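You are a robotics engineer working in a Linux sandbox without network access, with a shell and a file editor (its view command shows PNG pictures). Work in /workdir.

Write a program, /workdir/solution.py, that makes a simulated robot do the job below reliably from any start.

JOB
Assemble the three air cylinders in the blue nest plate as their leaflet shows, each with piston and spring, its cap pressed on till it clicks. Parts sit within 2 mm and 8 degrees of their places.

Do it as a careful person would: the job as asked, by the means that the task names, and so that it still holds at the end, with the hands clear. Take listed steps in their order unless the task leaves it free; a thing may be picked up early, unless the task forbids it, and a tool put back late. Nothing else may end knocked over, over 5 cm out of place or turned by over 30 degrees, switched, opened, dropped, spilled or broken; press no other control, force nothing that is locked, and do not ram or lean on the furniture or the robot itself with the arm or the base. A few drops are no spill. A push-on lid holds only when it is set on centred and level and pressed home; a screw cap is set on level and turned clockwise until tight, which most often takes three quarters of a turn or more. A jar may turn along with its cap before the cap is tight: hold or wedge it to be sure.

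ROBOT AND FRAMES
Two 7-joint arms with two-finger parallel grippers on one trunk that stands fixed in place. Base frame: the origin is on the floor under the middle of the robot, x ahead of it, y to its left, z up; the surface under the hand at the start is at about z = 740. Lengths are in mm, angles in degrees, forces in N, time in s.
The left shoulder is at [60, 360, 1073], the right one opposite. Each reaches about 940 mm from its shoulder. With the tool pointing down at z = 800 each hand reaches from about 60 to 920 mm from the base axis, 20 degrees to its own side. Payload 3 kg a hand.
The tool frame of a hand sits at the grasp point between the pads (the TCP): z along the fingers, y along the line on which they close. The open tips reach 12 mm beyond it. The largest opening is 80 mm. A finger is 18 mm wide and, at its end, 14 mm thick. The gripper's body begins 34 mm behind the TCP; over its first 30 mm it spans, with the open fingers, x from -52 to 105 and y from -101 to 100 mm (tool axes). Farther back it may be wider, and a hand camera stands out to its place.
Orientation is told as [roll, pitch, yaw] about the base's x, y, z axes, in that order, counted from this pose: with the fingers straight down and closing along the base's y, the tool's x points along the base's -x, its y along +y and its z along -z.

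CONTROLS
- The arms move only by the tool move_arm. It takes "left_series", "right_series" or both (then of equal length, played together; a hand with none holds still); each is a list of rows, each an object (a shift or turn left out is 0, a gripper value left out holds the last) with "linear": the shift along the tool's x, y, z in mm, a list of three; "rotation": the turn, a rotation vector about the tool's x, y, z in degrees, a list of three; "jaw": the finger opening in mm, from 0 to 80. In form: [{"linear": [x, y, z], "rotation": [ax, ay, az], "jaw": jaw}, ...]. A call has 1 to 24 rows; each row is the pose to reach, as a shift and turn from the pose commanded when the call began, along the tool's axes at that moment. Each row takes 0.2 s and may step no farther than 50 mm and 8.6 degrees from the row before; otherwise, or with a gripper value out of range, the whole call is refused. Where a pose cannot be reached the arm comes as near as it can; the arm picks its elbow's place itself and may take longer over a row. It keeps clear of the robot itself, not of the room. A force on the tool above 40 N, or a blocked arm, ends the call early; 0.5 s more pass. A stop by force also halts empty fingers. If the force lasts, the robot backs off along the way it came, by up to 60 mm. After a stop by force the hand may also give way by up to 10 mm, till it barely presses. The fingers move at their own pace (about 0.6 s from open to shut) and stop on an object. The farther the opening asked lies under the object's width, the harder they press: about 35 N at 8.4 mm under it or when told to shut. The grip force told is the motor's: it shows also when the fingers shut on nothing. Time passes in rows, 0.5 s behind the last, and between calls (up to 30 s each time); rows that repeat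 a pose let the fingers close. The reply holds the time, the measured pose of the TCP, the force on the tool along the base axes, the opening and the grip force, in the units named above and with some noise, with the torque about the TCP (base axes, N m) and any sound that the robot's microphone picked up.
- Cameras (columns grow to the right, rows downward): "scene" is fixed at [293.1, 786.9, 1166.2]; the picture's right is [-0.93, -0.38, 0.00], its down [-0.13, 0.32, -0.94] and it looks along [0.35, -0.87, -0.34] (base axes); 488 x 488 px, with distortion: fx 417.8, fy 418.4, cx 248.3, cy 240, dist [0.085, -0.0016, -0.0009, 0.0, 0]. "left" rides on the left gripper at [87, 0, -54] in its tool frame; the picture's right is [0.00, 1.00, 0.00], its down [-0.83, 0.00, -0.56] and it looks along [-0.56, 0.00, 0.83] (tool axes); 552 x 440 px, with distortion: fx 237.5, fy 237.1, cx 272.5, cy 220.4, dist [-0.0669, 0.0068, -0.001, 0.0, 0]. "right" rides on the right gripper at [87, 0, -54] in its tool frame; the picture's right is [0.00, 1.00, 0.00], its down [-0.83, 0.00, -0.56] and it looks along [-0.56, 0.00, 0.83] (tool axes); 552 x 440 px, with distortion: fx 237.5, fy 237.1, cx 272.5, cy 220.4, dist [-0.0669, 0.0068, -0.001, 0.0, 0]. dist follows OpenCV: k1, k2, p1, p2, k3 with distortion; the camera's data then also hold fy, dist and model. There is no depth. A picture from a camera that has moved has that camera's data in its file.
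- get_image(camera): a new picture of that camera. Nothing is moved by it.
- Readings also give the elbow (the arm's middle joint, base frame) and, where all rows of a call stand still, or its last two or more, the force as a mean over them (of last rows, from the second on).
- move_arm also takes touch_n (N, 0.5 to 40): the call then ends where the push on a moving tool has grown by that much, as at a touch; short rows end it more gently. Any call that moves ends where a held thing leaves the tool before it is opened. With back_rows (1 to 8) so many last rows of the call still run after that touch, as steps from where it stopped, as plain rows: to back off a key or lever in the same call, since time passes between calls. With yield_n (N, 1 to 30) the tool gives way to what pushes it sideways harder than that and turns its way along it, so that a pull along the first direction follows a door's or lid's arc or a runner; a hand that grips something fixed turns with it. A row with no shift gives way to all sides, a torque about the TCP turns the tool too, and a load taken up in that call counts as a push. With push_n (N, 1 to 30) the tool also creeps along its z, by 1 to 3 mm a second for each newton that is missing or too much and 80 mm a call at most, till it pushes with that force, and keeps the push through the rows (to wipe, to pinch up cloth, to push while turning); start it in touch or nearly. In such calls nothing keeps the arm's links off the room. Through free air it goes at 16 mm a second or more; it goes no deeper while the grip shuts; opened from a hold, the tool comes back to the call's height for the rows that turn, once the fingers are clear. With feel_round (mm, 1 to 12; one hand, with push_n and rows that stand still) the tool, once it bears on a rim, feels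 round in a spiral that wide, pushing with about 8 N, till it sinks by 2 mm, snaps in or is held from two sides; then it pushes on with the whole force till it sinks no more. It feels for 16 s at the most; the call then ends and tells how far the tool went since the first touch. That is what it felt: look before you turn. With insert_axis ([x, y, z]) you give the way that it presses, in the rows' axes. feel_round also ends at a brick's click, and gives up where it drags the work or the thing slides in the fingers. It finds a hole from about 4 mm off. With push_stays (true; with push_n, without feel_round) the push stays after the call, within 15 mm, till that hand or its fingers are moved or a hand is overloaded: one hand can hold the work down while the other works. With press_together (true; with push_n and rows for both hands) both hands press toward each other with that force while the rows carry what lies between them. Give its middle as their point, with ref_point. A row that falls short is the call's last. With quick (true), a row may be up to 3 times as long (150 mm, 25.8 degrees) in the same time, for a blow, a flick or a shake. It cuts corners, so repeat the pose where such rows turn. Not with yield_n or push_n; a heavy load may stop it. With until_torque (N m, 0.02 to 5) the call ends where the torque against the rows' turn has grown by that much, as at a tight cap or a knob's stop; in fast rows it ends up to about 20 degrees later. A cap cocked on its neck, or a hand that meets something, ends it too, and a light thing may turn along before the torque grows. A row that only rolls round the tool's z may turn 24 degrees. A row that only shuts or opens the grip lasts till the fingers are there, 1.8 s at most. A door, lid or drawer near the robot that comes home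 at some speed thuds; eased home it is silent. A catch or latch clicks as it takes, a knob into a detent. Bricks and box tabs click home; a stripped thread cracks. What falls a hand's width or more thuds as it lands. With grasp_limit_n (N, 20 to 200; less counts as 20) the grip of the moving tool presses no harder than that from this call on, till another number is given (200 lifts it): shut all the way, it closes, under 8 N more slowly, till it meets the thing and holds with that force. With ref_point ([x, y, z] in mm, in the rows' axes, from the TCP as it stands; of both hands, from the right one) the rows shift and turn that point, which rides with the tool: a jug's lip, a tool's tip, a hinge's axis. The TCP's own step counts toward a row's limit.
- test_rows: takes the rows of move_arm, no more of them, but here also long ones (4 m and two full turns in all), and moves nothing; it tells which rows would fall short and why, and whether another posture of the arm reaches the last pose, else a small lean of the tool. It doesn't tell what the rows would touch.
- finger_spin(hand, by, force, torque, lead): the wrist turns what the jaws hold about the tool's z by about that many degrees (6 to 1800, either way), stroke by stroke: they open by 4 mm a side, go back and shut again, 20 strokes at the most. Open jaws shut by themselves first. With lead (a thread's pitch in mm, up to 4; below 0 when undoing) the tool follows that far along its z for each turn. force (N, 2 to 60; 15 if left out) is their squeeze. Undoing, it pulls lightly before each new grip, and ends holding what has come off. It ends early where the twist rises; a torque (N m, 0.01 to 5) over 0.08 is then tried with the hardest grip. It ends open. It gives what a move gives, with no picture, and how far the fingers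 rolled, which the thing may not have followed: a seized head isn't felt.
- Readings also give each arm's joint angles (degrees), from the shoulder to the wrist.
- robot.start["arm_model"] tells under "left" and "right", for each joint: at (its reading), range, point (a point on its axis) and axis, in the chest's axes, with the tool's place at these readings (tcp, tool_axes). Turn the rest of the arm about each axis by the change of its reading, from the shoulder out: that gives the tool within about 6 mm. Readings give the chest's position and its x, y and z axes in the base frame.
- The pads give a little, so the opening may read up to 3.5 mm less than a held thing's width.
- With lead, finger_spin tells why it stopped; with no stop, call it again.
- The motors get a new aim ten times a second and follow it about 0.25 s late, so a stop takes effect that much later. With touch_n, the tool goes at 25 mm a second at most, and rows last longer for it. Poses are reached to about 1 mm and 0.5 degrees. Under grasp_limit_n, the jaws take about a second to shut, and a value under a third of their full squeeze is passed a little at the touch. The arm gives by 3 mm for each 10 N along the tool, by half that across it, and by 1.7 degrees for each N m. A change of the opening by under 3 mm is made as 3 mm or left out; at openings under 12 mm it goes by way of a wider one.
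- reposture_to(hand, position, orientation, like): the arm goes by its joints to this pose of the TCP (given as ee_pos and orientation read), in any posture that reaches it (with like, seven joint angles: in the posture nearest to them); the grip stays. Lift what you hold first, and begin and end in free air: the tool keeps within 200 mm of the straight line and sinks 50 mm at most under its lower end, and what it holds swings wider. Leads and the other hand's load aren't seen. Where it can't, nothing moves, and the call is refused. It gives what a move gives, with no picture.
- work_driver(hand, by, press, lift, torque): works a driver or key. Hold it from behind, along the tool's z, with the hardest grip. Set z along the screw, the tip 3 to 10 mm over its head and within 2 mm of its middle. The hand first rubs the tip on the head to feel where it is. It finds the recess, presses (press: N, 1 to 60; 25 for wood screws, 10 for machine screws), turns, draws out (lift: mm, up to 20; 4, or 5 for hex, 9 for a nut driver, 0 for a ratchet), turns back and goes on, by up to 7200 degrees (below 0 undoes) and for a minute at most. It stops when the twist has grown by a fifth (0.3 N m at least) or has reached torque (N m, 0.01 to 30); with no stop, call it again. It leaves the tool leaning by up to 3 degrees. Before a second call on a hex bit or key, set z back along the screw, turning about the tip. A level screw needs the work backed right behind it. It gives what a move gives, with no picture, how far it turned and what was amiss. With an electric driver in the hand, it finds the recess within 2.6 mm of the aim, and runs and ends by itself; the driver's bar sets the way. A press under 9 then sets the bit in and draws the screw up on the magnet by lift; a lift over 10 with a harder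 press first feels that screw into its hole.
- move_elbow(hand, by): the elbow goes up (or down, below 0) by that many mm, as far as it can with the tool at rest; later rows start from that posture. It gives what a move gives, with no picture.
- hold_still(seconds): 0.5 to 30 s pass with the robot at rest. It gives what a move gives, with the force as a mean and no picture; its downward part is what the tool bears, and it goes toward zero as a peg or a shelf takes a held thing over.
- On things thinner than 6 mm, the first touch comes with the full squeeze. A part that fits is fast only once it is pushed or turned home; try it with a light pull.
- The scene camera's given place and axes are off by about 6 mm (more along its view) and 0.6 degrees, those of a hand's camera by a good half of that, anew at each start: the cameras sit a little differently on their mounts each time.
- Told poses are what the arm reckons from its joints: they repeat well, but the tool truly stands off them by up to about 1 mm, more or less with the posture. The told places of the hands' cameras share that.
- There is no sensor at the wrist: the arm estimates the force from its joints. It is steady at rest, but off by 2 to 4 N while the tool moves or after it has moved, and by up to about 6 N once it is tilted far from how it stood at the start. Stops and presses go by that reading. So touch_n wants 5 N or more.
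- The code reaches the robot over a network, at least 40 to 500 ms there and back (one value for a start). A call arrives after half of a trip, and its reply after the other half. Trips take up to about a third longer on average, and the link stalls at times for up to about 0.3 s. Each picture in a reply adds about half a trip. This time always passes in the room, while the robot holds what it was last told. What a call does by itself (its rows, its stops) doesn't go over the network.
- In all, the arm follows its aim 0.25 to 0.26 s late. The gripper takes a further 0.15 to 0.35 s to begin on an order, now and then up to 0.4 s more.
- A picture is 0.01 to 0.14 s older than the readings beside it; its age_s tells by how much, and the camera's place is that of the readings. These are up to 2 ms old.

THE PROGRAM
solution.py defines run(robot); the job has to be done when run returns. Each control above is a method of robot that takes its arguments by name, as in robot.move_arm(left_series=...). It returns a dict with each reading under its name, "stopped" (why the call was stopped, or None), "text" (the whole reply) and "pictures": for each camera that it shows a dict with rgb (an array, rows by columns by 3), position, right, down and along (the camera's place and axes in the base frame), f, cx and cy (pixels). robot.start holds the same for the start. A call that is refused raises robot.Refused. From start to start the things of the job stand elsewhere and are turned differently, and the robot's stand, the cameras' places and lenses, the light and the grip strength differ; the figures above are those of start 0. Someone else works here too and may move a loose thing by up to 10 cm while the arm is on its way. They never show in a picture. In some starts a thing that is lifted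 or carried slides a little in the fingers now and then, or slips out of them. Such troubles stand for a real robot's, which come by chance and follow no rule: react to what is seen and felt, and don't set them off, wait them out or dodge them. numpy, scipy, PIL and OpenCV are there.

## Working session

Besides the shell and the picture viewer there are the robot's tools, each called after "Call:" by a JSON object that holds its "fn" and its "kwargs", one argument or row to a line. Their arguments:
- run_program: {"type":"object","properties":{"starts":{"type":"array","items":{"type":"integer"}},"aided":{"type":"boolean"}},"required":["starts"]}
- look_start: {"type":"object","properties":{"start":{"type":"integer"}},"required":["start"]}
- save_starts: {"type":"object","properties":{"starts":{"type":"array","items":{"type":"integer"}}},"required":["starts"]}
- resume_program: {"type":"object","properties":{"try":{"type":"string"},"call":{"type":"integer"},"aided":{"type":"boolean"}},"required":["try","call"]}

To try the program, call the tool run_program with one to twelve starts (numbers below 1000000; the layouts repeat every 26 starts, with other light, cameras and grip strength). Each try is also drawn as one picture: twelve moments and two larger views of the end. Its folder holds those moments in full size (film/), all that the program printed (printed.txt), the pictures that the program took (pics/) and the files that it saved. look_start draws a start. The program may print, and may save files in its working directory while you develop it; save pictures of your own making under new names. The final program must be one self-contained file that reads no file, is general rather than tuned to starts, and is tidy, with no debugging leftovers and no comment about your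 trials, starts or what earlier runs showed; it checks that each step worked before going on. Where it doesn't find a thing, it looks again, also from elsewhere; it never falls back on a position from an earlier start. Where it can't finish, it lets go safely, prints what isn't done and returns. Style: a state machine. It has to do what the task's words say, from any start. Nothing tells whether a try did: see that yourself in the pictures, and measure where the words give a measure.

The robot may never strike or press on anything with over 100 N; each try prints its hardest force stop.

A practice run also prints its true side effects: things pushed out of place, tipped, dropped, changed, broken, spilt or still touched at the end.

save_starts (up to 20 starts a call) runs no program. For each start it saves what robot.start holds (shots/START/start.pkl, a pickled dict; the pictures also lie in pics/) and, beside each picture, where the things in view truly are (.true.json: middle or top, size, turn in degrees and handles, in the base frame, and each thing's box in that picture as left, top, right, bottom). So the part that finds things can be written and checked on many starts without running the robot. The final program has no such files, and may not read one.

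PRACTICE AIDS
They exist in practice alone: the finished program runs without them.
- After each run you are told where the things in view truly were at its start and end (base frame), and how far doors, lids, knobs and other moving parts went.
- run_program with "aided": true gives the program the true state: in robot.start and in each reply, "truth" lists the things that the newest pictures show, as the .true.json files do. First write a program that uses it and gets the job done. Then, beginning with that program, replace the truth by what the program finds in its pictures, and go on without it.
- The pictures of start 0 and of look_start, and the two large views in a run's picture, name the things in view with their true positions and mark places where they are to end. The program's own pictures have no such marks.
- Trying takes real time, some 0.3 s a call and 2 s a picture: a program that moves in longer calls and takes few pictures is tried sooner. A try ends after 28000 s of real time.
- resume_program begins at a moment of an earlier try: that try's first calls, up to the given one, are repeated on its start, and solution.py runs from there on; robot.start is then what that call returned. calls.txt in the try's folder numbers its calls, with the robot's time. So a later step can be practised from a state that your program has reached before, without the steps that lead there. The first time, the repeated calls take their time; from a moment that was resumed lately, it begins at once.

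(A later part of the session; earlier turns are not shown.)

```bash
cd /workdir; cat src/d_parts.py
```

```text
# ---------------------------------------------------------------- the parts

@dataclass(frozen=True)
class Shape:
    """A round part. Heights count from its foot, as it stands upright."""
    tiers: tuple            # its body as stacked cylinders: (radius, lowest, highest)
    rings: tuple            # the round edges seen from above: (radius, height, first and last angle from the far side)
    likely: float           # the least score at which a picture may be showing it
    walls: tuple = ()       # its straight edges: (radius, lowest, highest)
    face: tuple = ()        # where its colour shows: (radius, height)
    hollows: tuple = ()     # its bores: (radius, height of the floor)
    lines: tuple = ()       # round edges other than the rims of the tiers: (radius, height)
    tips: float = 0.0       # how far down the fingertips reach when they hold it
    lying: float = 90.0     # its tilt when it lies on its side
    steady: float = 30.0    # the tilt from which it rocks back onto its foot

    @property
    def radius(self):
        return max(tier[0] for tier in self.tiers)

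    @property
    def height(self):
        return self.tiers[-1][2]

    @property
    def width(self):
        """Its width where it is held."""
        return 2.0 * self.tiers[-1][0]

    @cached_property
    def body(self):
        """Points on its surface."""
        return np.vstack([ring_edges(z * UP, r, np.arange(0.0, 360, 15 if r > 10 else 45))[:, :3]
                          for radius, low, high in self.tiers for r in (radius, radius / 2)
                          for z in np.linspace(low, high, 2 + int((high - low) / 8))])

    @cached_property
    def contour(self):
        """All its edges for a camera on the side of +x: points, tangents, and the length that each point shows.

        The lengths come in one row for every 5 degrees between the part's axis and the line of sight.
        """
        edges, lengths = [], []
        for radius, z in [(r, z) for r, *ends in self.tiers for z in ends] + list(self.lines):
            count = int(6 + radius)
            edges += list(ring_edges(z * UP, radius - 0.2, (np.arange(count) + 0.5) * 360 / count))
            lengths += [2 * np.pi * radius / count] * count
        for radius, low, high in self.tiers:
            count = max(2, int((high - low) / 3.5))
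            edges += [(0, side * radius, low + (k + 0.5) * (high - low) / count, *UP)
                      for side in (-1, 1) for k in range(count)]
            lengths += [(high - low) / count] * 2 * count
        points, tangents = np.hsplit(np.array(edges), 2)
        sights = np.array([direction(angle)[[1, 2, 0]] for angle in range(0, 181, 5)])[:, None]
        probes = points + np.array([1, 2, 4, 7, 11, 16])[:, None, None, None] * sights
        radii, heights = np.hypot(probes[..., 0], probes[..., 1]), probes[..., 2]
        hidden = np.any([(radii < r - 0.3) & (heights > low) & (heights < high) for r, low, high in self.tiers], (0, 1))
        return points, tangents, ~hidden * np.linalg.norm(np.cross(sights, tangents), axis=-1) * lengths


def piston_shape(radius, lying, steady):
    return Shape(((radius, 0, 6), (4, 6, 38)), ((radius, 6.0, -180, 180), (2.9, 38.0, -80, 80)), 0.64,
                 walls=((4.0, 9, 35),), face=(radius - 2, 6), tips=25.0, lying=lying, steady=steady)


HOUSING = Shape(((20, 0, 25),), ((19.8, 24.8, -180, 180), (13.6, 24.8, -180, 180)), 0.7, walls=((20.0, 3, 23),),
                face=(17, 25), hollows=((13.6, 21), (10, 3)), lines=((13.8, 25),), tips=11.5)
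CAP = Shape(((13.3, 0, 3.5), (20, 3.5, 11.6)), ((19.8, 11.5, -180, 180), (4.5, 11.6, -180, 180)), 0.75,
            face=(12, 11.6), hollows=((4.5, 0),), lines=((4.7, 0), (4.7, 11.6)), tips=6.0)
SPRING = Shape(((6.4, 0, 11.5),), ((6.2, 11.0, -100, 100), (4.6, 11.0, 100, 260), (6.2, 0.8, 110, 250)), 0.3,
               walls=((6.2, 1, 11),), face=(5.5, 10), hollows=((4.6, 0),), lines=((6.4, 3), (6.4, 5.75), (6.4, 8.5)),
               tips=4.5)
POCKET = Shape(((20.4, 0, 8),), ((20.4, 8.0, -180, 180),), 0.5)
ROD_IN_BORE = Shape(((4, 0, 38),), ((3.7, 37.7, -80, 80),), 0.68, walls=((4, 20, 36),))
COIL_IN_BORE = Shape(((6.4, 0, 11.5),), ((6.3, 11, 70, 290),), 0.58)
SHAPES = {"red": HOUSING, "silver": HOUSING, "black": HOUSING, "cap": CAP, "spring": SPRING,
          "white": piston_shape(10, 100.5, 28), "brass": piston_shape(8, 97.0, 20)}


def frames(axes, toward=np.array([0.8, 0.6, 0.01])):
    """Right-handed frames, as rows: the third is the given axis, the first points as near as it can to `toward`."""
    second = unit(np.cross(axes, toward))
    return np.stack([np.cross(second, axes), second, axes], -2)


def tilt_of(axes):
    return np.degrees(np.arccos(np.clip(axes[..., 2], -1, 1)))


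@dataclass(eq=False)
class Part:
    kind: str
    foot: np.ndarray
    score: float = 1.0
    axis: np.ndarray = field(default_factory=UP.copy)

    @property
    def shape(self):
        return SHAPES[self.kind]

    @property
    def sure(self):
        return self.score > 0.6

    @property
    def middle(self):
        return self.foot + self.shape.height / 2 * self.axis

    @property
    def body(self):
        return self.foot + self.shape.body @ frames(self.axis)

    @property
    def fallen(self):
        return tilt_of(self.axis) > 1 or self.foot[2] > TABLE + 1


def colour_fits(kind, colour):
    red, blue, light = colour[..., 0] / colour[..., 1], colour[..., 2] / colour[..., 1], colour.mean(-1)
    grey = (0.75 < red) & (red < 1.5) & (0.68 < blue) & (blue < 1.2)
    return {"red": (red > 1.8) & (blue > 0.5), "cap": (blue > 1.25) & (red < 0.8),
            "brass": (red > 1.05) & (blue < 0.62), "black": grey & (light < 85), "silver": grey & (light > 80),
            "white": grey & (light > 80), "spring": grey}[kind]


def face_colour(view, shape, foot):
    radius, z = shape.face
    return view.colour(ring_edges(foot + z * UP, radius, np.arange(0.0, 360, 10))[:, :3])


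def outline(shape, toward):
    """The edges that a camera sees of an upright part, from its foot; `toward` leads from there to the camera."""
    away, reach = bearing(-toward), max(np.hypot(*toward[:2]), 1e-3)
    edges = []
    for radius, z, first, last in shape.rings:
        count = max(6, int((last - first) / 360 * (12 + 2.4 * radius)))
        ring = ring_edges(z * UP, radius, away + first + (np.arange(count) + 0.5) * (last - first) / count)
        rod, _, top = shape.tiers[-1]
        if rod < radius and z < top:
            beyond, beside = (ring[:, :3] @ direction(away + a) for a in (0, 90))
            shadow = rod + 1 + reach * (top - z) / max(toward[2] - top, 1.0)
            ring = ring[(beyond < 0) | (np.abs(beside) > rod + 1.5) | (beyond > shadow)]
        edges.append(ring)
    for radius, low, high in shape.walls:
        if reach > radius + 2:
            count = int(min((high - low) * reach / np.linalg.norm(toward) / 1.6, 14))
            for side in (-1, 1):
                foot = radius * direction(away + 180 + side * np.degrees(np.arccos(radius / reach)))
                edges += [np.r_[foot + z * UP, UP][None] for z in np.linspace(low, high, count)]
    return np.vstack(edges)


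def outline_scores(view, shape, feet):
    """How well the picture's edges follow a part's outline at each of some nearby places (-1 to 1)."""
    middle = feet.mean(0)
    edges = outline(shape, view.eye - middle)
    _, normal = edge_pixels(view, middle + edges[:, :3], edges[:, 3:])
    doubled = np.stack([normal[:, 0] ** 2 - normal[:, 1] ** 2, 2 * normal[:, 0] * normal[:, 1]], -1)
    uv = view.project(feet[:, None] + edges[:, :3])
    seen = view.sees(uv)
    fit = np.sum(sample(view.grain, uv) * doubled, -1) * seen
    return fit.sum(1) / np.maximum(seen.sum(1), 0.5 * len(edges))


def coil_scores(view, feet):
    """How much each place shows a spring's dark core within a glinting rim (-1 to 1)."""
    def light(radius, z):
        ring = ring_edges(z * UP, radius, np.arange(0.0, 360, 15))[:, :3]
        return np.log(sample(view.smooth, view.project(feet[:, None] + ring)).mean(-1) + 25)

    core, rim, around = light(1.2, 6), light(5.3, 10.5), light(10, 7)
    glint = np.percentile(rim, 90, axis=1) - np.median(around, axis=1)
    return np.clip(np.minimum(rim.mean(1) - core.mean(1), 4 * glint - 0.2), -1, 1)


def best_place(views, shape, guess, reach, step):
    """The foot point within `reach` of a guess at which a part fits the pictures best, and its score."""
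    feet = level_grid(guess[:2] - reach, guess[:2] + reach + 0.01, guess[2], step).reshape(-1, 3)
    scores = [outline_scores(view, shape, feet) for view in views]
    if shape is SPRING:
        scores = [0.6 * score + 0.4 * coil_scores(view, feet) for view, score in zip(views, scores)]
    scores = np.average(scores, 0, [np.cos(np.radians(view.slant(guess))) ** 8 for view in views])
    return feet[np.argmax(scores)], float(scores.max())


def locate(view, shape, guess, reach):
    """The exact foot point of an upright part that stands within `reach` of a guess, and its score."""
    foot, score = best_place([view], shape, guess, reach, 0.5)
    edges = outline(shape, view.eye - foot)
    place, _ = fit_edges([view], lambda x, _: (at_height(x, foot[2]) + edges[:, :3], edges[:, 3:]),
                         foot[:2], (1.0, 1.0), (2.5, 2, 1.5))
    return at_height(place, foot[2]), score


def coil_in_bore(view, foot):
    """How clearly a picture shows a spring's bright top turn around a rod."""
    foot, score = best_place([view], COIL_IN_BORE, foot, 1.0, 0.5)
    angles = bearing(view.eye - foot) + np.arange(-100.0, 101, 10)
    turn_of_wire, beside = (np.log(sample(view.smooth, view.project(
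        ring_edges(foot + 11 * UP, radius, angles)[:, :3])) + 25).mean() for radius in (5.6, 7.8))
    return (score + turn_of_wire - beside) / 2


def round_spots(view, shape, low, high):
    """Foot points at which the picture shows circles like a part's."""
    z = shape.rings[0][1]
    grid = level_grid(np.maximum(low, view.eye[:2] - 230) - 25, np.minimum(high, view.eye[:2] + 230) + 25,
                      TABLE + z, 1.0)
    if min(grid.shape[:2]) < 50:
        return []
    uv = view.project(grid)
    image = cv2.GaussianBlur(np.log(sample(view.smooth, uv) + 25), (0, 0), 0.7)
    edges = edge_field(image, 0.022) * view.sees(uv)[..., None]
    y, x = np.mgrid[-23:24, -23:24]
    ring = sum(np.exp(-0.5 * ((np.hypot(x, y) - r) / 0.6) ** 2) / r for r, h, *_ in shape.rings if abs(h - z) < 1)
    score = sum(cv2.filter2D(edges[..., k], -1, ring * wave(2 * np.arctan2(y, x)) / ring.sum())
                for k, wave in enumerate((np.cos, np.sin)))
    return [at_height(p, TABLE) for p in grid[peaks(score, 0.33)]]


def dark_specks(image):
    """How much darker each place of an image of the table (1.5 mm a pixel) is than a ring close around it."""
    radius = 1.5 * np.hypot(*np.mgrid[-5:6, -5:6])
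    inner, outer = radius < 2.5, (radius > 4.4) & (radius < 7.5)
    return cv2.filter2D(np.log(image.mean(2) + 25), -1, outer / outer.sum() - inner / inner.sum())[..., None]


def small_blobs(image):
    """How much each place of an image of the table (1.5 mm a pixel) is like a small thing on bare ground."""
    radius = 1.5 * np.hypot(*np.mgrid[-12:13, -12:13])
    inner, outer = radius < 5.5, (radius > 12) & (radius < 18)
    return cv2.filter2D(stand_out(image), -1, inner / inner.sum() - outer / outer.sum())[..., None]


def find_parts(views, low, high, is_open):
    """The upright parts that the pictures show within a rectangle, where `is_open` allows them to stand."""
    grid = level_grid(np.array(low) - 30, np.array(high) + 30, TABLE + 6, 1.5)
    cues = from_above(views, grid, lambda image: np.dstack([dark_specks(image), small_blobs(image)]))
    small = [at_height(p, TABLE) for p in grid[peaks(cues[..., 0], 0.12) | peaks(cues[..., 1], 0.3)]]
    round_ones = {shape: [p for view in views for p in round_spots(view, shape, low, high)]
                  for shape in (HOUSING, CAP, SHAPES["white"])}
    parts = []
    for kinds in (("cap",), ("red", "black", "silver"), ("white",), ("brass",), ("spring",)):
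        shape = SHAPES[kinds[0]]
        tried, found = [], []
        for spot in round_ones.get(shape, []) + (small if shape.radius < 15 else []):
            inside = np.all(spot[:2] > low) and np.all(spot[:2] < high) and is_open(spot)
            near = [view for view in views if inside and view.sees_around(spot + 6 * UP, shape.radius / 2)]
            if not near or any(flat_distance(spot, other) < 3 for other in tried):
                continue
            tried.append(spot)
            near = sorted(near, key=lambda view: view.slant(spot))[:3]
            foot, score = best_place(near, shape, spot, 5, 1.0)
            colour = face_colour(near[0], shape, foot)
            found += [Part(kind, foot, score) for kind in kinds if colour_fits(kind, colour)][:1]
        for part in sorted(found, key=lambda part: -part.score):
            apart = all(flat_distance(part.foot, p.foot) > part.shape.radius + p.shape.radius - 1 for p in parts)
            if apart and part.score > shape.likely:
                parts.append(part)
    return parts


# ---------------------------------------------------------------- fallen parts

class Relief:
    """The height of the table, the plate and the upright parts around a place: what a fallen part may rest on."""

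    def __init__(self, centre, plate, parts):
        self.corner = centre[:2] - 220
        grid = level_grid(self.corner, self.corner + 440, 0.0, 1.0)
        heights = np.where(plate.gap(grid) > 0, TABLE, PLATE_TOP)
        for colour in POCKETS:
            heights[np.linalg.norm((grid - plate.pocket(colour))[..., :2], axis=-1) < POCKET_RADIUS] = HOUSING_SEAT
        for part in parts:
            radii, top = np.linalg.norm((grid - part.foot)[..., :2], axis=-1), np.full_like(heights, -100)
            for radius, *_, z in part.shape.tiers + part.shape.hollows:
                top[radii < radius] = z
            heights = np.maximum(heights, part.foot[2] + top)
        self.heights = cv2.erode(heights.astype(np.float32), np.ones((3, 3), np.uint8))

    def under(self, points):
        return sample(self.heights, points[..., :2] - self.corner, cv2.INTER_NEAREST)

    def settle(self, shape, middles, axes):
        """Brings poses to rest: on level ground as the part can stay there, else just on what is under it."""
        def lay(axes):
            points = middles[:, None] + (shape.body - shape.height / 2 * UP) @ frames(axes)
            ground = self.under(points)
            return np.ptp(ground, axis=1) < 1, np.max(ground - points[..., 2], axis=1)

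        stable = np.array([0.0, shape.lying] + [180.0] * (shape.width == 2 * shape.radius))
        tilts = np.radians(stable[np.argmin(np.abs(tilt_of(axes)[:, None] - stable), axis=1)])[:, None]
        laid = np.sin(tilts) * unit(axes * [1, 1, 0]) + np.cos(tilts) * UP
        (level, sunk), (_, leaning) = lay(laid), lay(axes)
        lift = np.where(level, sunk, np.clip(0.0, leaning - 1, leaning + 3))
        return middles + lift[:, None] * UP, np.where(level[:, None], laid, axes)


def contour_evidence(views, shape, relief, middles, axes):
    """For each pose, the length of contour that the pictures bear out and the length that they should show."""
    points, tangents, lengths = shape.contour
    borne = shown = 0.0
    for view in views:
        sight = unit(view.eye - middles)
        frame = frames(axes, sight)
        edge = middles[:, None] + (points - shape.height / 2 * UP) @ frame
        uv = view.project(edge)
        along = unit(tangents @ (view.project(middles[:, None] + frame) - view.project(middles)[:, None]))
        grain = sample(view.stripes if shape is SPRING else view.grain, uv)
        fit = grain[..., 0] * (along[..., 1] ** 2 - along[..., 0] ** 2) - 2 * grain[..., 1] * np.prod(along, -1)
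        polar = np.degrees(np.arccos(np.clip(np.sum(sight * axes, 1), -1, 1)))
        nearer = edge + 7 * sight[:, None]
        weight = lengths[np.round(polar / 5).astype(int)] * view.sees(uv) * (nearer[..., 2] > relief.under(nearer))
        borne, shown = borne + np.sum(weight * fit, 1), shown + weight.sum(1)
    return borne, shown


def colour_share(views, kind, middles, axes):
    """For each pose, how much of what the pictures show there has the part's colour (0 to 1)."""
    shape = SHAPES[kind]
    core = np.vstack([ring_edges((low + k * (high - low) - shape.height / 2) * UP, 0.6 * radius,
                                 np.array([0.0, 120, 240]) + 120 * k)[:, :3]
                      for radius, low, high in shape.tiers for k in (0.25, 0.75)])
    fitting = seen = 0.0
    for view in views:
        uv = view.project(middles[:, None] + core @ frames(axes))
        visible = view.sees(uv)
        fitting += np.sum(colour_fits(kind, sample(view.smooth, uv) + 1) * visible, 1)
        seen += visible.sum(1)
    return fitting / np.maximum(seen, 1.5 * len(core))


def fit_fallen(views, kind, relief, spots):
    """The pose with its middle over one of these spots that explains the pictures best.

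    Many poses are drawn at random; the better ones are then shaken by less and less, each keeping what improves it.
    """
    shape, rng = SHAPES[kind], np.random.default_rng(0)
    doubt = 0.5 * shape.contour[2].sum(1).mean()

    def in_batches(work, middles, axes):
        results = [work(middles[k:k + 4000], axes[k:k + 4000]) for k in range(0, len(axes), 4000)]
        return [np.concatenate(column) for column in zip(*results)]

    def settle(middles, axes):
        middles, axes = relief.settle(shape, middles, axes)
        return middles, axes, colour_share(views, kind, middles, axes)

    def weigh(middles, axes):
        borne, shown = contour_evidence(views, shape, relief, middles, axes)
        return (borne - 0.15 * shown) / np.sqrt(shown + doubt), borne / (shown + doubt)

    count = min(40 * len(spots) + 3000, 160000)
    middles, axes, share = in_batches(settle, spots[rng.integers(len(spots), size=count)]
                                      + rng.uniform(-1, 1, (count, 3)), unit(rng.normal(size=(count, 3))))
    kept = np.argsort(-np.minimum(share, 0.7), kind="stable")[:40000]
    middles, axes, share = middles[kept], axes[kept], share[kept]
    merit, score = in_batches(weigh, middles, axes)
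    poses = [middles, axes, merit * np.minimum(share, 0.6), score, share]
    for number, brood, shake in ((2000, 4, 2.0), (800, 8, 1.6), (300, 15, 1.2), (100, 30, 0.9), (40, 50, 0.7),
                                 (10, 100, 0.5), (3, 200, 0.3), (1, 300, 0.2)):
        kept = np.argsort(-poses[2])[:number]
        noise = shake * rng.normal(size=(2, len(kept), brood, 3)) * (np.arange(brood) > 0)[:, None]
        middles, axes, share = in_batches(settle, (poses[0][kept, None] + noise[0]).reshape(-1, 3),
                                          unit(poses[1][kept, None] + noise[1] / 12).reshape(-1, 3))
        merit, score = in_batches(weigh, middles, axes)
        merit *= np.minimum(share, 0.6)
        best = np.arange(len(kept)) * brood + merit.reshape(-1, brood).argmax(1)
        poses = [column[best] for column in (middles, axes, merit, score, share)]
    middle, axis, _, score, share = (column[0] for column in poses)
    return Part(kind, middle - shape.height / 2 * axis, score * min(share / 0.5, 1), axis)


# ---------------------------------------------------------------- the leaflet

@dataclass
class Leaflet:
    """The leaflet leans back from its lower edge: the middle of that edge, and the bearing away from the robot."""
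    foot: np.ndarray
    yaw: float

    def covers(self, point):
        beyond, beside, _ = (point - self.foot) @ turn(self.yaw * UP)
        return beyond > -4 and abs(beside) < 225

    @cached_property
    def body(self):
        """Points on its face; higher up they go on to both sides, where more may stand in the same row."""
        points = [(0.55 * up - 7, beside, up) for up in range(0, 280, 14) for beside in range(-700, 701, 14)
                  if abs(beside) < 230 or up > 110]
        return self.foot + np.array(points) @ turn(self.yaw * UP).T


def find_leaflet(views):
    """Finds the leaflet's lower edge: the longest straight step from dark to white across the table's far side."""
    step = 4.0
    grid = level_grid((660, -560), (1000, 660), TABLE, step)
    white = np.log(from_above(views, grid).min(2) + 25)
    matches = []
    for yaw in np.arange(-16.0, 16.1, 1.0):
        beyond, beside, _ = np.moveaxis(level_grid((-88, -216), (88.1, 216.1), 0.0, step) @ turn(yaw * UP), -1, 0)
        kernel = np.sign(beyond) * (np.abs(beyond) < 20) * (np.abs(beside) < 210)
        score = cv2.filter2D(white, -1, kernel / np.abs(kernel).sum(), borderType=cv2.BORDER_REPLICATE)
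        _, best, _, (column, row) = cv2.minMaxLoc(score[50:-50, 10:-10])
        matches.append((best, yaw, grid[row + 50, column + 10]))
    best, yaw, foot = max(matches, key=lambda match: match[0])
    return Leaflet(foot, yaw)
```

```bash
cd /workdir; cat src/e_hand.py src/f_bench.py
```

```text
# ---------------------------------------------------------------- the hands

SAFE_HEIGHT = TABLE + 60.0


class Slipped(Exception):
    """The part that a hand held has left it."""


class Blocked(Exception):
    """A hand did not get where it was sent."""


def hand_boxes(opening):
    """One half of the hand, as boxes in the tool frame."""
    pad = opening / 2
    return np.array([[(-10, pad, -8), (10, pad + 16, 12)],          # fingertip
                     [(-11, pad, -34), (11, pad + 27, -8)],         # finger root
                     [(-32, 0, -110), (32, 102, -34)],              # body
                     [(-52, 0, -110), (0, 50, -34)],                # its back
                     [(0, 0, -110), (108, 20, -45)],                # camera
                     [(-70, 0, -300), (70, 90, -110)]])             # wrist


HAND_CORNERS = np.array([corner for box in hand_boxes(0) for corner in product(*box.T)])


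def sag(points, lean):
    """How far the lowest of some points of the tool frame lies below the TCP when the tool leans."""
    lean = np.radians(lean)
    return np.max(points[:, [0, 2]] @ np.array([np.sin(lean), np.cos(lean)]), axis=0)


@dataclass(frozen=True, eq=False)
class Pose:
    """A tool pose. The camera trails behind the bearing `yaw`; the fingers lean ahead by `lean`."""
    position: np.ndarray
    yaw: float
    lean: float = 0.0

    @cached_property
    def axes(self):
        return tool_axes((0.0, -self.lean, self.yaw))

    def moved(self, shift):
        return Pose(self.position + shift, self.yaw, self.lean)

    def raised(self, z):
        return self.moved(max(z - self.position[2], 0.0) * UP)

    def toward(self, other, share):
        return Pose(self.position + share * (other.position - self.position),
                    self.yaw + share * (other.yaw - self.yaw), self.lean + share * (other.lean - self.lean))

    def clearance(self, opening, points):
        """The least distance between the hand and these points."""
        boxes = hand_boxes(opening)
        local = (points - self.position) @ self.axes
        local[:, 1] = np.abs(local[:, 1])
        local = local[np.all(np.abs(local[:, :2]) < 150, 1)]
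        gaps = np.maximum(boxes[:, None, 0] - local, local - boxes[:, None, 1]).clip(0)
        return np.linalg.norm(gaps, axis=-1).min(initial=40.0)


@dataclass
class Load:
    """A part in a hand."""
    shape: Shape
    grip: np.ndarray        # its foot in the tool frame
    axis: np.ndarray        # its axis in the tool frame
    width: float = 0.0      # the opening that it was gripped at
    view: View = None       # the hand camera's picture right after the grasp

    @cached_property
    def body(self):
        return self.grip + self.shape.body @ frames(self.axis)

    @property
    def bite(self):
        """The length of the part that lies between the pads."""
        _, low, high = self.shape.tiers[-1]
        x, _, z = (self.grip + np.arange(low + 0.25, high, 0.5)[:, None] * self.axis).T
        return 0.5 * np.sum(np.clip((11.8 - z) / 3, 0, 1) * np.clip((9 - np.abs(x)) / 2, 0, 1))

    def landing(self, lean):
        """The lean at which to put the part down: as upright as the hand allows, else on its side; and its cost."""
        leans = lean + np.arange(-100.0, 101, 4)
        leans = leans[np.abs(leans + 6) < 55]
        tilts = np.degrees(np.arccos(np.clip(-sag(self.axis[None], leans), -1, 1)))
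        costs = np.where(tilts < self.shape.steady, tilts, 100 + np.abs(tilts - self.shape.lying))
        costs += 0.2 * np.abs(leans) + 500 * (sag(self.body, leans) < sag(HAND_CORNERS, leans) + 0.7)
        return leans[np.argmin(costs)], costs.min()

    def has_slid(self, later):
        """Whether a later picture shows the part elsewhere in the fingers."""
        first = self.view
        mask = np.zeros_like(first.clear)
        foot = first.tcp + first.axes @ self.grip
        for radius, *ends in self.shape.tiers:
            rims = np.vstack([ring_edges(foot + z * UP, radius + 0.5, np.arange(0.0, 360, 15))[:, :3] for z in ends])
            cv2.fillConvexPoly(mask, cv2.convexHull(np.round(first.project(rims)).astype(np.int32)), 1)
        shifts = np.arange(-14, 14.1, 0.5)
        before = first.grain[rows, columns]
        after = sample(later.grain, np.stack(np.broadcast_arrays(columns, rows + shifts[:, None]), -1))
        likeness = np.sum(before * after, (1, 2)) / np.sqrt(np.sum(before ** 2) * np.sum(after ** 2, (1, 2)))
        return abs(shifts[np.argmax(likeness)]) > 1 or likeness.max() < 0.35


class Hand:
    """One arm with its gripper and camera. Places are told as its camera reckons them."""

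    def __init__(self, robot, side):
        self.robot, self.side = robot, side
        self.shoulder = np.array([60.0, 360.0 if side == "left" else -360.0, 1073.0])
        self.park = Pose(np.array([330.0, self.shoulder[1] * 560 / 360, 960.0]), 0.0)
        self.mount = Mount()
        self.reply = robot.start
        self.bias = np.zeros(3)
        self.middle = 0.0
        self.load = None
        self.clicked = False
        self.aim, self.aim_axes = self.position, self.axes
        self.pose = Pose(self.position, self.read("orientation")[2], -self.read("orientation")[1])

    def read(self, name):
        return np.array(self.reply[f"{self.side}_{name}"], float)

    @property
    def position(self):
        return self.read("ee_pos") + self.bias

    @property
    def axes(self):
        return tool_axes(self.read("orientation"))

    @property
    def opening(self):
        return float(self.read("grip_width"))

    @property
    def foot(self):
        """Where the foot of the held part is, at the height of its lowest point."""
        return at_height(self.position + self.axes @ self.load.grip,
                         self.position[2] + np.min(self.load.body @ self.axes[2]))

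    def safe_height(self, lean):
        """The height of the TCP at which the hand and its load pass over all that is on the table."""
        return SAFE_HEIGHT + max(sag(HAND_CORNERS, lean) + 3, sag(self.load.body, lean) if self.load else 0)

    def facing(self, point):
        return bearing(point - self.shoulder)

    def reaches(self, pose):
        """Whether the wrist stays within the arm's length and its last joint within range."""
        flange = self.shoulder - (pose.position - 210 * pose.axes[:, 2])
        along = flange @ pose.axes[:, 2]
        stretch = np.hypot(along, np.linalg.norm(flange - along * pose.axes[:, 2]) - 88)
        return stretch < 708 and abs(pose.yaw - self.facing(pose.position)) < 101 and abs(pose.yaw) < 130

    def rows(self, poses):
        return [{"linear": ((pose.position - self.aim) @ self.aim_axes).tolist(),
                 "rotation": Rotation.from_matrix(self.aim_axes.T @ pose.axes).as_rotvec(degrees=True).tolist()}
                for pose in poses]

    def gets_to(self, pose):
        """Asks the robot whether the arm can come down on a pose from above."""
        above = pose.raised(self.safe_height(pose.lean))
        start = self.pose.raised(above.position[2])
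        rows = self.rows([start.toward(above, share) for share in (0.0, 0.3, 0.6, 1.0)] + [pose])
        return "fall short" not in self.robot.test_rows(**{f"{self.side}_series": rows})["text"]

    def send(self, rows, **options):
        self.reply = self.robot.move_arm(**{f"{self.side}_series": rows}, **options)
        heard = [line for line in self.reply["text"].splitlines() if line.startswith("heard")]
        self.clicked |= any(word in line for line in heard for word in ("snap", "click"))
        if self.load and self.opening < self.load.width - 3.5:
            raise Slipped
        return not self.reply["stopped"]

    def move(self, goal, stride=35.0, rests=1, **options):
        """Goes straight to a pose; gives False if a touch ended the move early."""
        start = Pose(self.aim, self.pose.yaw, self.pose.lean)
        turning = np.hypot(goal.yaw - start.yaw, goal.lean - start.lean)
        count = int(max(np.linalg.norm(goal.position - start.position) / stride, turning / 7.0)) + 1
        way = [start.toward(goal, (k + 1) / count) for k in range(count)] + [goal] * rests
        for first in range(0, len(way), 24):
            poses = way[first:first + 24]
            through = False
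            try:
                through = self.send(self.rows(poses), **options)
            finally:
                if through:
                    self.pose, self.aim, self.aim_axes = poses[-1], poses[-1].position, poses[-1].axes
                else:
                    self.take_stock()
            if not through:
                return False
        return True

    def take_stock(self):
        """Takes the measured pose for the commanded one."""
        _, pitch, yaw = self.read("orientation")
        if np.degrees(Rotation.from_matrix(self.aim_axes.T @ self.axes).magnitude()) > 0.8:
            self.aim_axes = self.axes
            self.pose = Pose(self.position, yaw, -pitch)
        self.aim = self.position
        self.pose = Pose(self.aim, self.pose.yaw, self.pose.lean)

    def go(self, goal, **options):
        """Goes through free air to a pose and makes sure that it is there."""
        for _ in range(4):
            self.move(goal, **options)
            twist = np.degrees(Rotation.from_matrix(goal.axes.T @ self.axes).magnitude())
            if np.linalg.norm(self.position - goal.position) < 1.5 and twist < 0.8:
                return
            if np.linalg.norm(self.read("ft_force")) > 20 or "its limit" in (self.reply["stopped"] or ""):
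                break
            self.take_stock()
        raise Blocked

    def rise(self, lean=0.0):
        """Goes straight up till it is safe to move about, also at another lean."""
        z = max(self.safe_height(lean), self.safe_height(self.pose.lean))
        if self.position[2] < z - 2:
            self.go(self.pose.raised(z), stride=15.0)

    def set_jaws(self, opening):
        self.send([{"jaw": float(opening)}])

    def look(self):
        picture = self.robot.get_image(camera=self.side)["pictures"][self.side]
        view = View(picture, self.axes, self.opening, self.mount)
        change = view.tcp - self.position
        self.bias, self.aim = self.bias + change, self.aim + change
        return view


# ---------------------------------------------------------------- what is on the table

AREA = np.array([290.0, -480.0]), np.array([910.0, 600.0])
SEARCH_REACH = 135.0
LEANS = (0.0, 8.0, 14.0, 20.0, 25.0)
SWINGS = np.arange(-100.0, 101, 10)


@dataclass(frozen=True)
class Step:
    """One part's way into one cylinder. Heights are those of the part's foot."""
    colour: str
    kind: str
    gates: tuple        # where it has to pass a rim or a rod's tip
    release: float      # where the fingers let it go
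    seat: float         # where it ends up

    def __str__(self):
        return {"white": "piston", "brass": "piston", self.colour: "housing"}.get(self.kind, self.kind)

    def shows_in(self, view, pocket):
        """Whether a picture shows the part in its place over this pocket."""
        outer, z = (CAP, self.seat) if self.kind == "cap" else (HOUSING, HOUSING_SEAT)
        foot, score = locate(view, outer, at_height(pocket, z), 3)
        if score < outer.likely - 0.08 or flat_distance(foot, pocket) > 2.2:
            return False
        if SHAPES[self.kind] is outer:
            return colour_fits(self.kind, face_colour(view, outer, foot))
        if self.kind == "spring":
            return coil_in_bore(view, at_height(foot, self.seat)) > COIL_IN_BORE.likely
        return best_place([view], ROD_IN_BORE, at_height(foot, self.seat), 1.5, 0.5)[1] > ROD_IN_BORE.likely


def leaflet_steps():
    top, floor = HOUSING_SEAT + HOUSING.height, HOUSING_SEAT + 3
    rod_tip = floor + SHAPES["white"].height
    return ([Step(c, c, (PLATE_TOP,), HOUSING_SEAT, HOUSING_SEAT) for c in POCKETS]
            + [Step(c, "brass" if c == "black" else "white", (top - 4,), floor, floor) for c in POCKETS]
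            + [Step(c, "spring", (rod_tip,), top - 2, floor + 6) for c in POCKETS]
            + [Step(c, "cap", (rod_tip, top), top - 3.3, top - 3.5) for c in POCKETS])


def grasp_pose(shape, foot, yaw, lean):
    """The pose in which the pads hold a part that stands at this foot point."""
    depth = shape.height - shape.tips
    pinch = foot + (shape.height - depth / 2 + 4.5 * np.sin(np.radians(abs(lean)))) * UP
    return Pose(pinch - (12 - depth / 2) * Pose(foot, yaw, lean).axes[:, 2], yaw, lean)


class Bench:
    """The plate, the leaflet and the parts, and the poses that keep a hand clear of them."""

    def __init__(self):
        self.plate = self.leaflet = None
        self.parts, self.done = [], []
        self.lost = Counter()       # the kinds of the parts that have gone missing
        self.dismissed = []         # places where a close look found no upright part
        self.grid = level_grid(*AREA, TABLE + 3, 1.5)
        self.clutter = np.ones(self.grid.shape[:2], np.float32)
        self.foreign = None         # the mask of the things that don't belong to the job

    @property
    def empty_pockets(self):
        return [colour for colour in POCKETS if all(step.colour != colour for step in self.done)]

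    def fitted(self, but=None):
        return [Part(step.kind, at_height(self.plate.pocket(step.colour), step.seat))
                for step in self.done if step.colour != but]

    def is_open(self, point):
        return self.plate.gap(point) > 4 and not self.leaflet.covers(point)

    def note(self, views, low, high):
        """Takes anew from these pictures what stands within a rectangle."""
        low, high = np.maximum(low, AREA[0]), np.minimum(high, AREA[1])
        before = Counter(part.kind for part in self.parts if part.sure)
        found = [part for part in find_parts(views, low - 10, high + 10, self.is_open)
                 if all(flat_distance(part.foot, place) > 4 for place in self.dismissed)]
        self.parts = found + [part for part in self.parts
                              if (np.any(part.foot[:2] < low) or np.any(part.foot[:2] > high))
                              and all(flat_distance(part.foot, other.foot) > 12 for other in found)]
        self.lost = self.lost + before - Counter(part.kind for part in self.parts if part.sure)
        (c0, r0), (c1, r1) = (np.round((corner - AREA[0]) / 1.5).astype(int) for corner in (low, high))
        self.clutter[r0:r1, c0:c1] = from_above(views, self.grid[r0:r1, c0:c1], stand_out)[..., 0]
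        if self.foreign is None:
            self.foreign = self.unexplained()

    def unexplained(self):
        """The mask of what stands out on the table and is neither a thin line nor a known thing."""
        mask = cv2.morphologyEx((cv2.blur(self.clutter, (5, 5)) > 0.3).astype(np.uint8), cv2.MORPH_OPEN,
                                cv2.getStructuringElement(cv2.MORPH_ELLIPSE, (7, 7))) > 0
        for part in self.parts:
            if part.sure:
                mask &= np.linalg.norm(self.grid - part.foot, axis=-1) > part.shape.radius + 14
        return mask & (self.plate.gap(self.grid) > 14) & (self.grid[..., 0] < self.leaflet.foot[0] + 20)

    def suspects(self, near):
        """Where a part may lie that was lost near a place: where something new shows, right there, or on the plate."""
        fresh = self.unexplained() & (cv2.dilate(self.foreign.astype(np.uint8), np.ones((9, 9), np.uint8)) == 0)
        fresh &= np.abs(self.grid - near).max(-1) < SEARCH_REACH
        _, _, sizes, centres = cv2.connectedComponentsWithStats(fresh.astype(np.uint8))
        blobs = [at_height(AREA[0] + 1.5 * centre, TABLE) for centre in centres[1:][sizes[1:, 4] > 25]]
        pockets = [self.plate.pocket(colour) for colour in POCKETS if self.plate.gap(near) < 80]
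        blobs, pockets = (sorted(places, key=lambda p: flat_distance(p, near)) for places in (blobs, pockets))
        places = []
        for place in blobs[:1] + [near] + blobs[1:4] + pockets:
            if all(flat_distance(place, other) > 40 for other in places):
                places.append(at_height(place, TABLE))
        return places

    def find_fallen(self, views, kinds, centre, reach):
        """The best guess at a part of one of these kinds that lies within `reach` of a place."""
        grid = level_grid(centre[:2] - reach - 30, centre[:2] + reach + 30, TABLE + 6, 1.5)
        cues = cv2.dilate(cv2.blur(from_above(views, grid, stand_out), (5, 5)), np.ones((5, 5), np.uint8))
        off = np.linalg.norm((grid - centre)[..., :2], axis=-1)
        spots = grid[(off < 10) | (off < reach) & ((cues > 0.3) | (self.plate.gap(grid) < 12))]
        relief = Relief(centre, self.plate, self.fitted() + [part for part in self.parts if part.sure])
        return max((fit_fallen(views, kind, relief, spots) for kind in kinds), key=lambda part: part.score)

    def obstacles(self, but=None, lean=0.0):
        """Points on everything that is known, but for one loose part or one cylinder with the plate under it.

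        For a hand that leans so far that its body comes low, the things that don't belong to the job count too.
        """
        bodies = [self.leaflet.body] + [part.body for part in self.parts + self.fitted(but) if part is not but]
        if not -12 < lean <= max(LEANS):
            bodies += [self.grid[::3, ::3][self.foreign[::3, ::3]] + z * UP for z in (10, 28, 46)]
        return np.vstack(bodies + ([] if but in POCKETS else [self.plate.body]))

    def roomiest(self, hand, poses, opening, obstacles, view=None):
        """Of these poses the one with most room for the open hand and the least strain; None if there is none."""
        choices = []
        for pose in filter(hand.reaches, poses):
            room = pose.clearance(opening, obstacles)
            if room > 2:
                cost = abs(pose.yaw - hand.facing(pose.position)) / 100 + pose.lean / 8 + 4 * max(1 - room / 10, 0)
                choices.append((cost + (3 * self.underfoot(view, pose, opening) if view else 0), pose))
        return min(choices, key=lambda choice: choice[0])[1] if choices else None

    def grasp(self, hand, shape, foot, leans, but=None, view=None):
        """The best pose for the open hand around an upright part."""
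        poses = [grasp_pose(shape, foot, hand.facing(foot) + swing, lean) for lean in leans for swing in SWINGS]
        return self.roomiest(hand, poses, shape.width + 12, self.obstacles(but), view)

    def put_down(self, hand, spot, lean):
        """The best pose for the hand with its load on this spot of the table."""
        load = hand.load
        poses = [Pose(spot, hand.facing(spot) + swing, lean) for swing in SWINGS]
        poses = [pose.moved(at_height(-pose.axes @ load.grip, sag(load.body, lean))) for pose in poses]
        return self.roomiest(hand, poses, load.shape.width + 12, self.obstacles(lean=lean))

    def recoveries(self, hand, fallen):
        """The poses in which a hand can take a fallen part, each with that part; first those that stand it up best."""
        shape, facing = fallen.shape, hand.facing(fallen.foot)
        yaws = [facing + wrap(bearing(fallen.axis) + half - facing) for half in (0, 180)]
        if abs(tilt_of(fallen.axis) - 90) > 75:
            yaws = facing + SWINGS[::2]
        ways_up = [fallen]
        if shape is SPRING:
            ways_up.append(Part(fallen.kind, fallen.foot + shape.height * fallen.axis, fallen.score, -fallen.axis))
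        choices = []
        for part, yaw, lean in product(ways_up, yaws, np.arange(-45.0, 31, 5)):
            axes = Pose(part.foot, yaw, lean).axes
            axis = unit(part.axis @ axes * [1, 0, 1])
            for hold, x, z in product(shape.height - np.array([4, 8, 12.5]), (-4, 0, 4), (4, 6.5, 8.5, 10, 11.5)):
                load = Load(shape, np.array([x, 0, z]) - hold * axis, axis)
                pose = Pose(part.foot + hold * part.axis - axes @ [x, 0, z], yaw, lean)
                if pose.position[2] - sag(HAND_CORNERS, lean) > TABLE + 0.9 and load.bite > 3.5:
                    cost = load.landing(lean)[1] + 0.2 * abs(lean) + 5 * max(9 - load.bite, 0) + abs(yaw - facing) / 20
                    choices.append((cost + abs(x) / 4 + z / 4, pose, part))
        obstacles = {lean: self.obstacles(lean=lean) for lean in np.arange(-45.0, 31, 5)}
        for _, pose, part in sorted(choices, key=lambda choice: choice[0]):
            if hand.reaches(pose) and pose.clearance(shape.width + 7, obstacles[pose.lean]) > 1:
                yield pose, part

    def way_round(self, hand, start, goal):
        """Poses that lead from one pose to another off the leaflet and, with a load, little over the plate."""
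        def cost(way):
            legs = [(a, b, flat_distance(a.position, b.position)) for a, b in zip([start] + way, way + [goal])]
            passed = [(a.toward(b, share), length / 12) for a, b, length in legs for share in np.arange(0.04, 1, 1 / 12)]
            margin = hand.load.shape.radius + 5 if hand.load else 0
            return sum(length * (1 + 4 * (self.plate.gap(pose.position) < margin)
                                 + 100 * (pose.clearance(80, self.leaflet.body) < 5)) for pose, length in passed)

        half = start.toward(goal, 0.5)
        corners = [self.plate.centre + turn(self.plate.yaw * UP) @ np.r_[(PLATE_HALF + 30) * signs, 0]
                   for signs in product((-1, 1), repeat=2) if hand.load]
        corners = [Pose(at_height(corner, half.position[2]), half.yaw, half.lean) for corner in corners]
        corners = [pose for pose in corners if hand.reaches(pose.moved(30 * UP)) and pose.position[0] > AREA[0][0]]
        drawn_back = [pose.moved(min(self.leaflet.foot[0] - 130 - pose.position[0], 0) * direction(0))
                      for pose in (start, goal)]
        return min([[], drawn_back] + [list(way) for count in (1, 2) for way in permutations(corners, count)], key=cost)

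    @staticmethod
    def underfoot(view, pose, opening):
        """How much stands out in a picture where the open fingers would come down (0 to 1)."""
        grid = level_grid((-45, -75), (45, 75), 0.0, 1.5)
        clutter = stand_out(sample(view.smooth, view.project(
            at_height(pose.position, TABLE + 8) + grid @ turn(pose.yaw * UP).T)))[..., 0]
        beside = np.abs(grid[..., 1]) - opening / 2
        return clutter[(np.abs(grid[..., 0]) < 12) & (beside > 0) & (beside < 18)].mean()

    def viewpoint(self, hand, point, z, yaw, lean=0.0, slant=17.0, opening=80.0, swings=True):
        """The pose with the TCP at z or above from which the camera sees a point most nearly at this slant."""
        choices = []
        for swing in SWINGS if swings else [0.0]:
            camera = Pose(point, yaw + swing, lean).axes @ CAMERA_PLACE
            for rise in (0.0, 20.0, 45.0):
                for more in np.arange(0.0, 46.0 - slant, 4.0):
                    back = (z + rise + camera[2] - point[2]) * np.tan(np.radians(slant + more))
                    position = at_height(point - back * direction(yaw + swing) - camera, z + rise)
                    choices.append((more + 0.12 * abs(swing) + 0.15 * rise, Pose(position, yaw + swing, lean)))
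        obstacles = self.obstacles()
        obstacles = obstacles[obstacles[:, 2] > SAFE_HEIGHT - 5]
        return next((pose for _, pose in sorted(choices, key=lambda choice: choice[0])
                     if hand.reaches(pose) and pose.clearance(opening, obstacles) > 10), None)

    def bare_spots(self, near):
        """Places on the table with nothing around them, the roomy and the near ones first."""
        room = 1.5 * cv2.distanceTransform((cv2.blur(self.clutter, (5, 5)) < 0.3).astype(np.uint8), cv2.DIST_L2, 5)
        spots, room = self.grid[::10, ::10].reshape(-1, 3) - 3 * UP, room[::10, ::10].ravel()
        room = np.minimum(room + 25, self.plate.gap(spots))
        for part in self.parts:
            room = np.minimum(room, np.linalg.norm(spots - part.foot, axis=1) - part.shape.radius)
        inside = (spots[:, 0] > 350) & (spots[:, 0] < self.leaflet.foot[0] - 110) & (np.abs(spots[:, 1]) < 380)
        cost = np.linalg.norm(spots[:, :2] - near[:2], axis=1) - 5 * np.minimum(room, 80)
        return [spots[k] for k in np.argsort(cost) if inside[k] and room[k] > 50]
```

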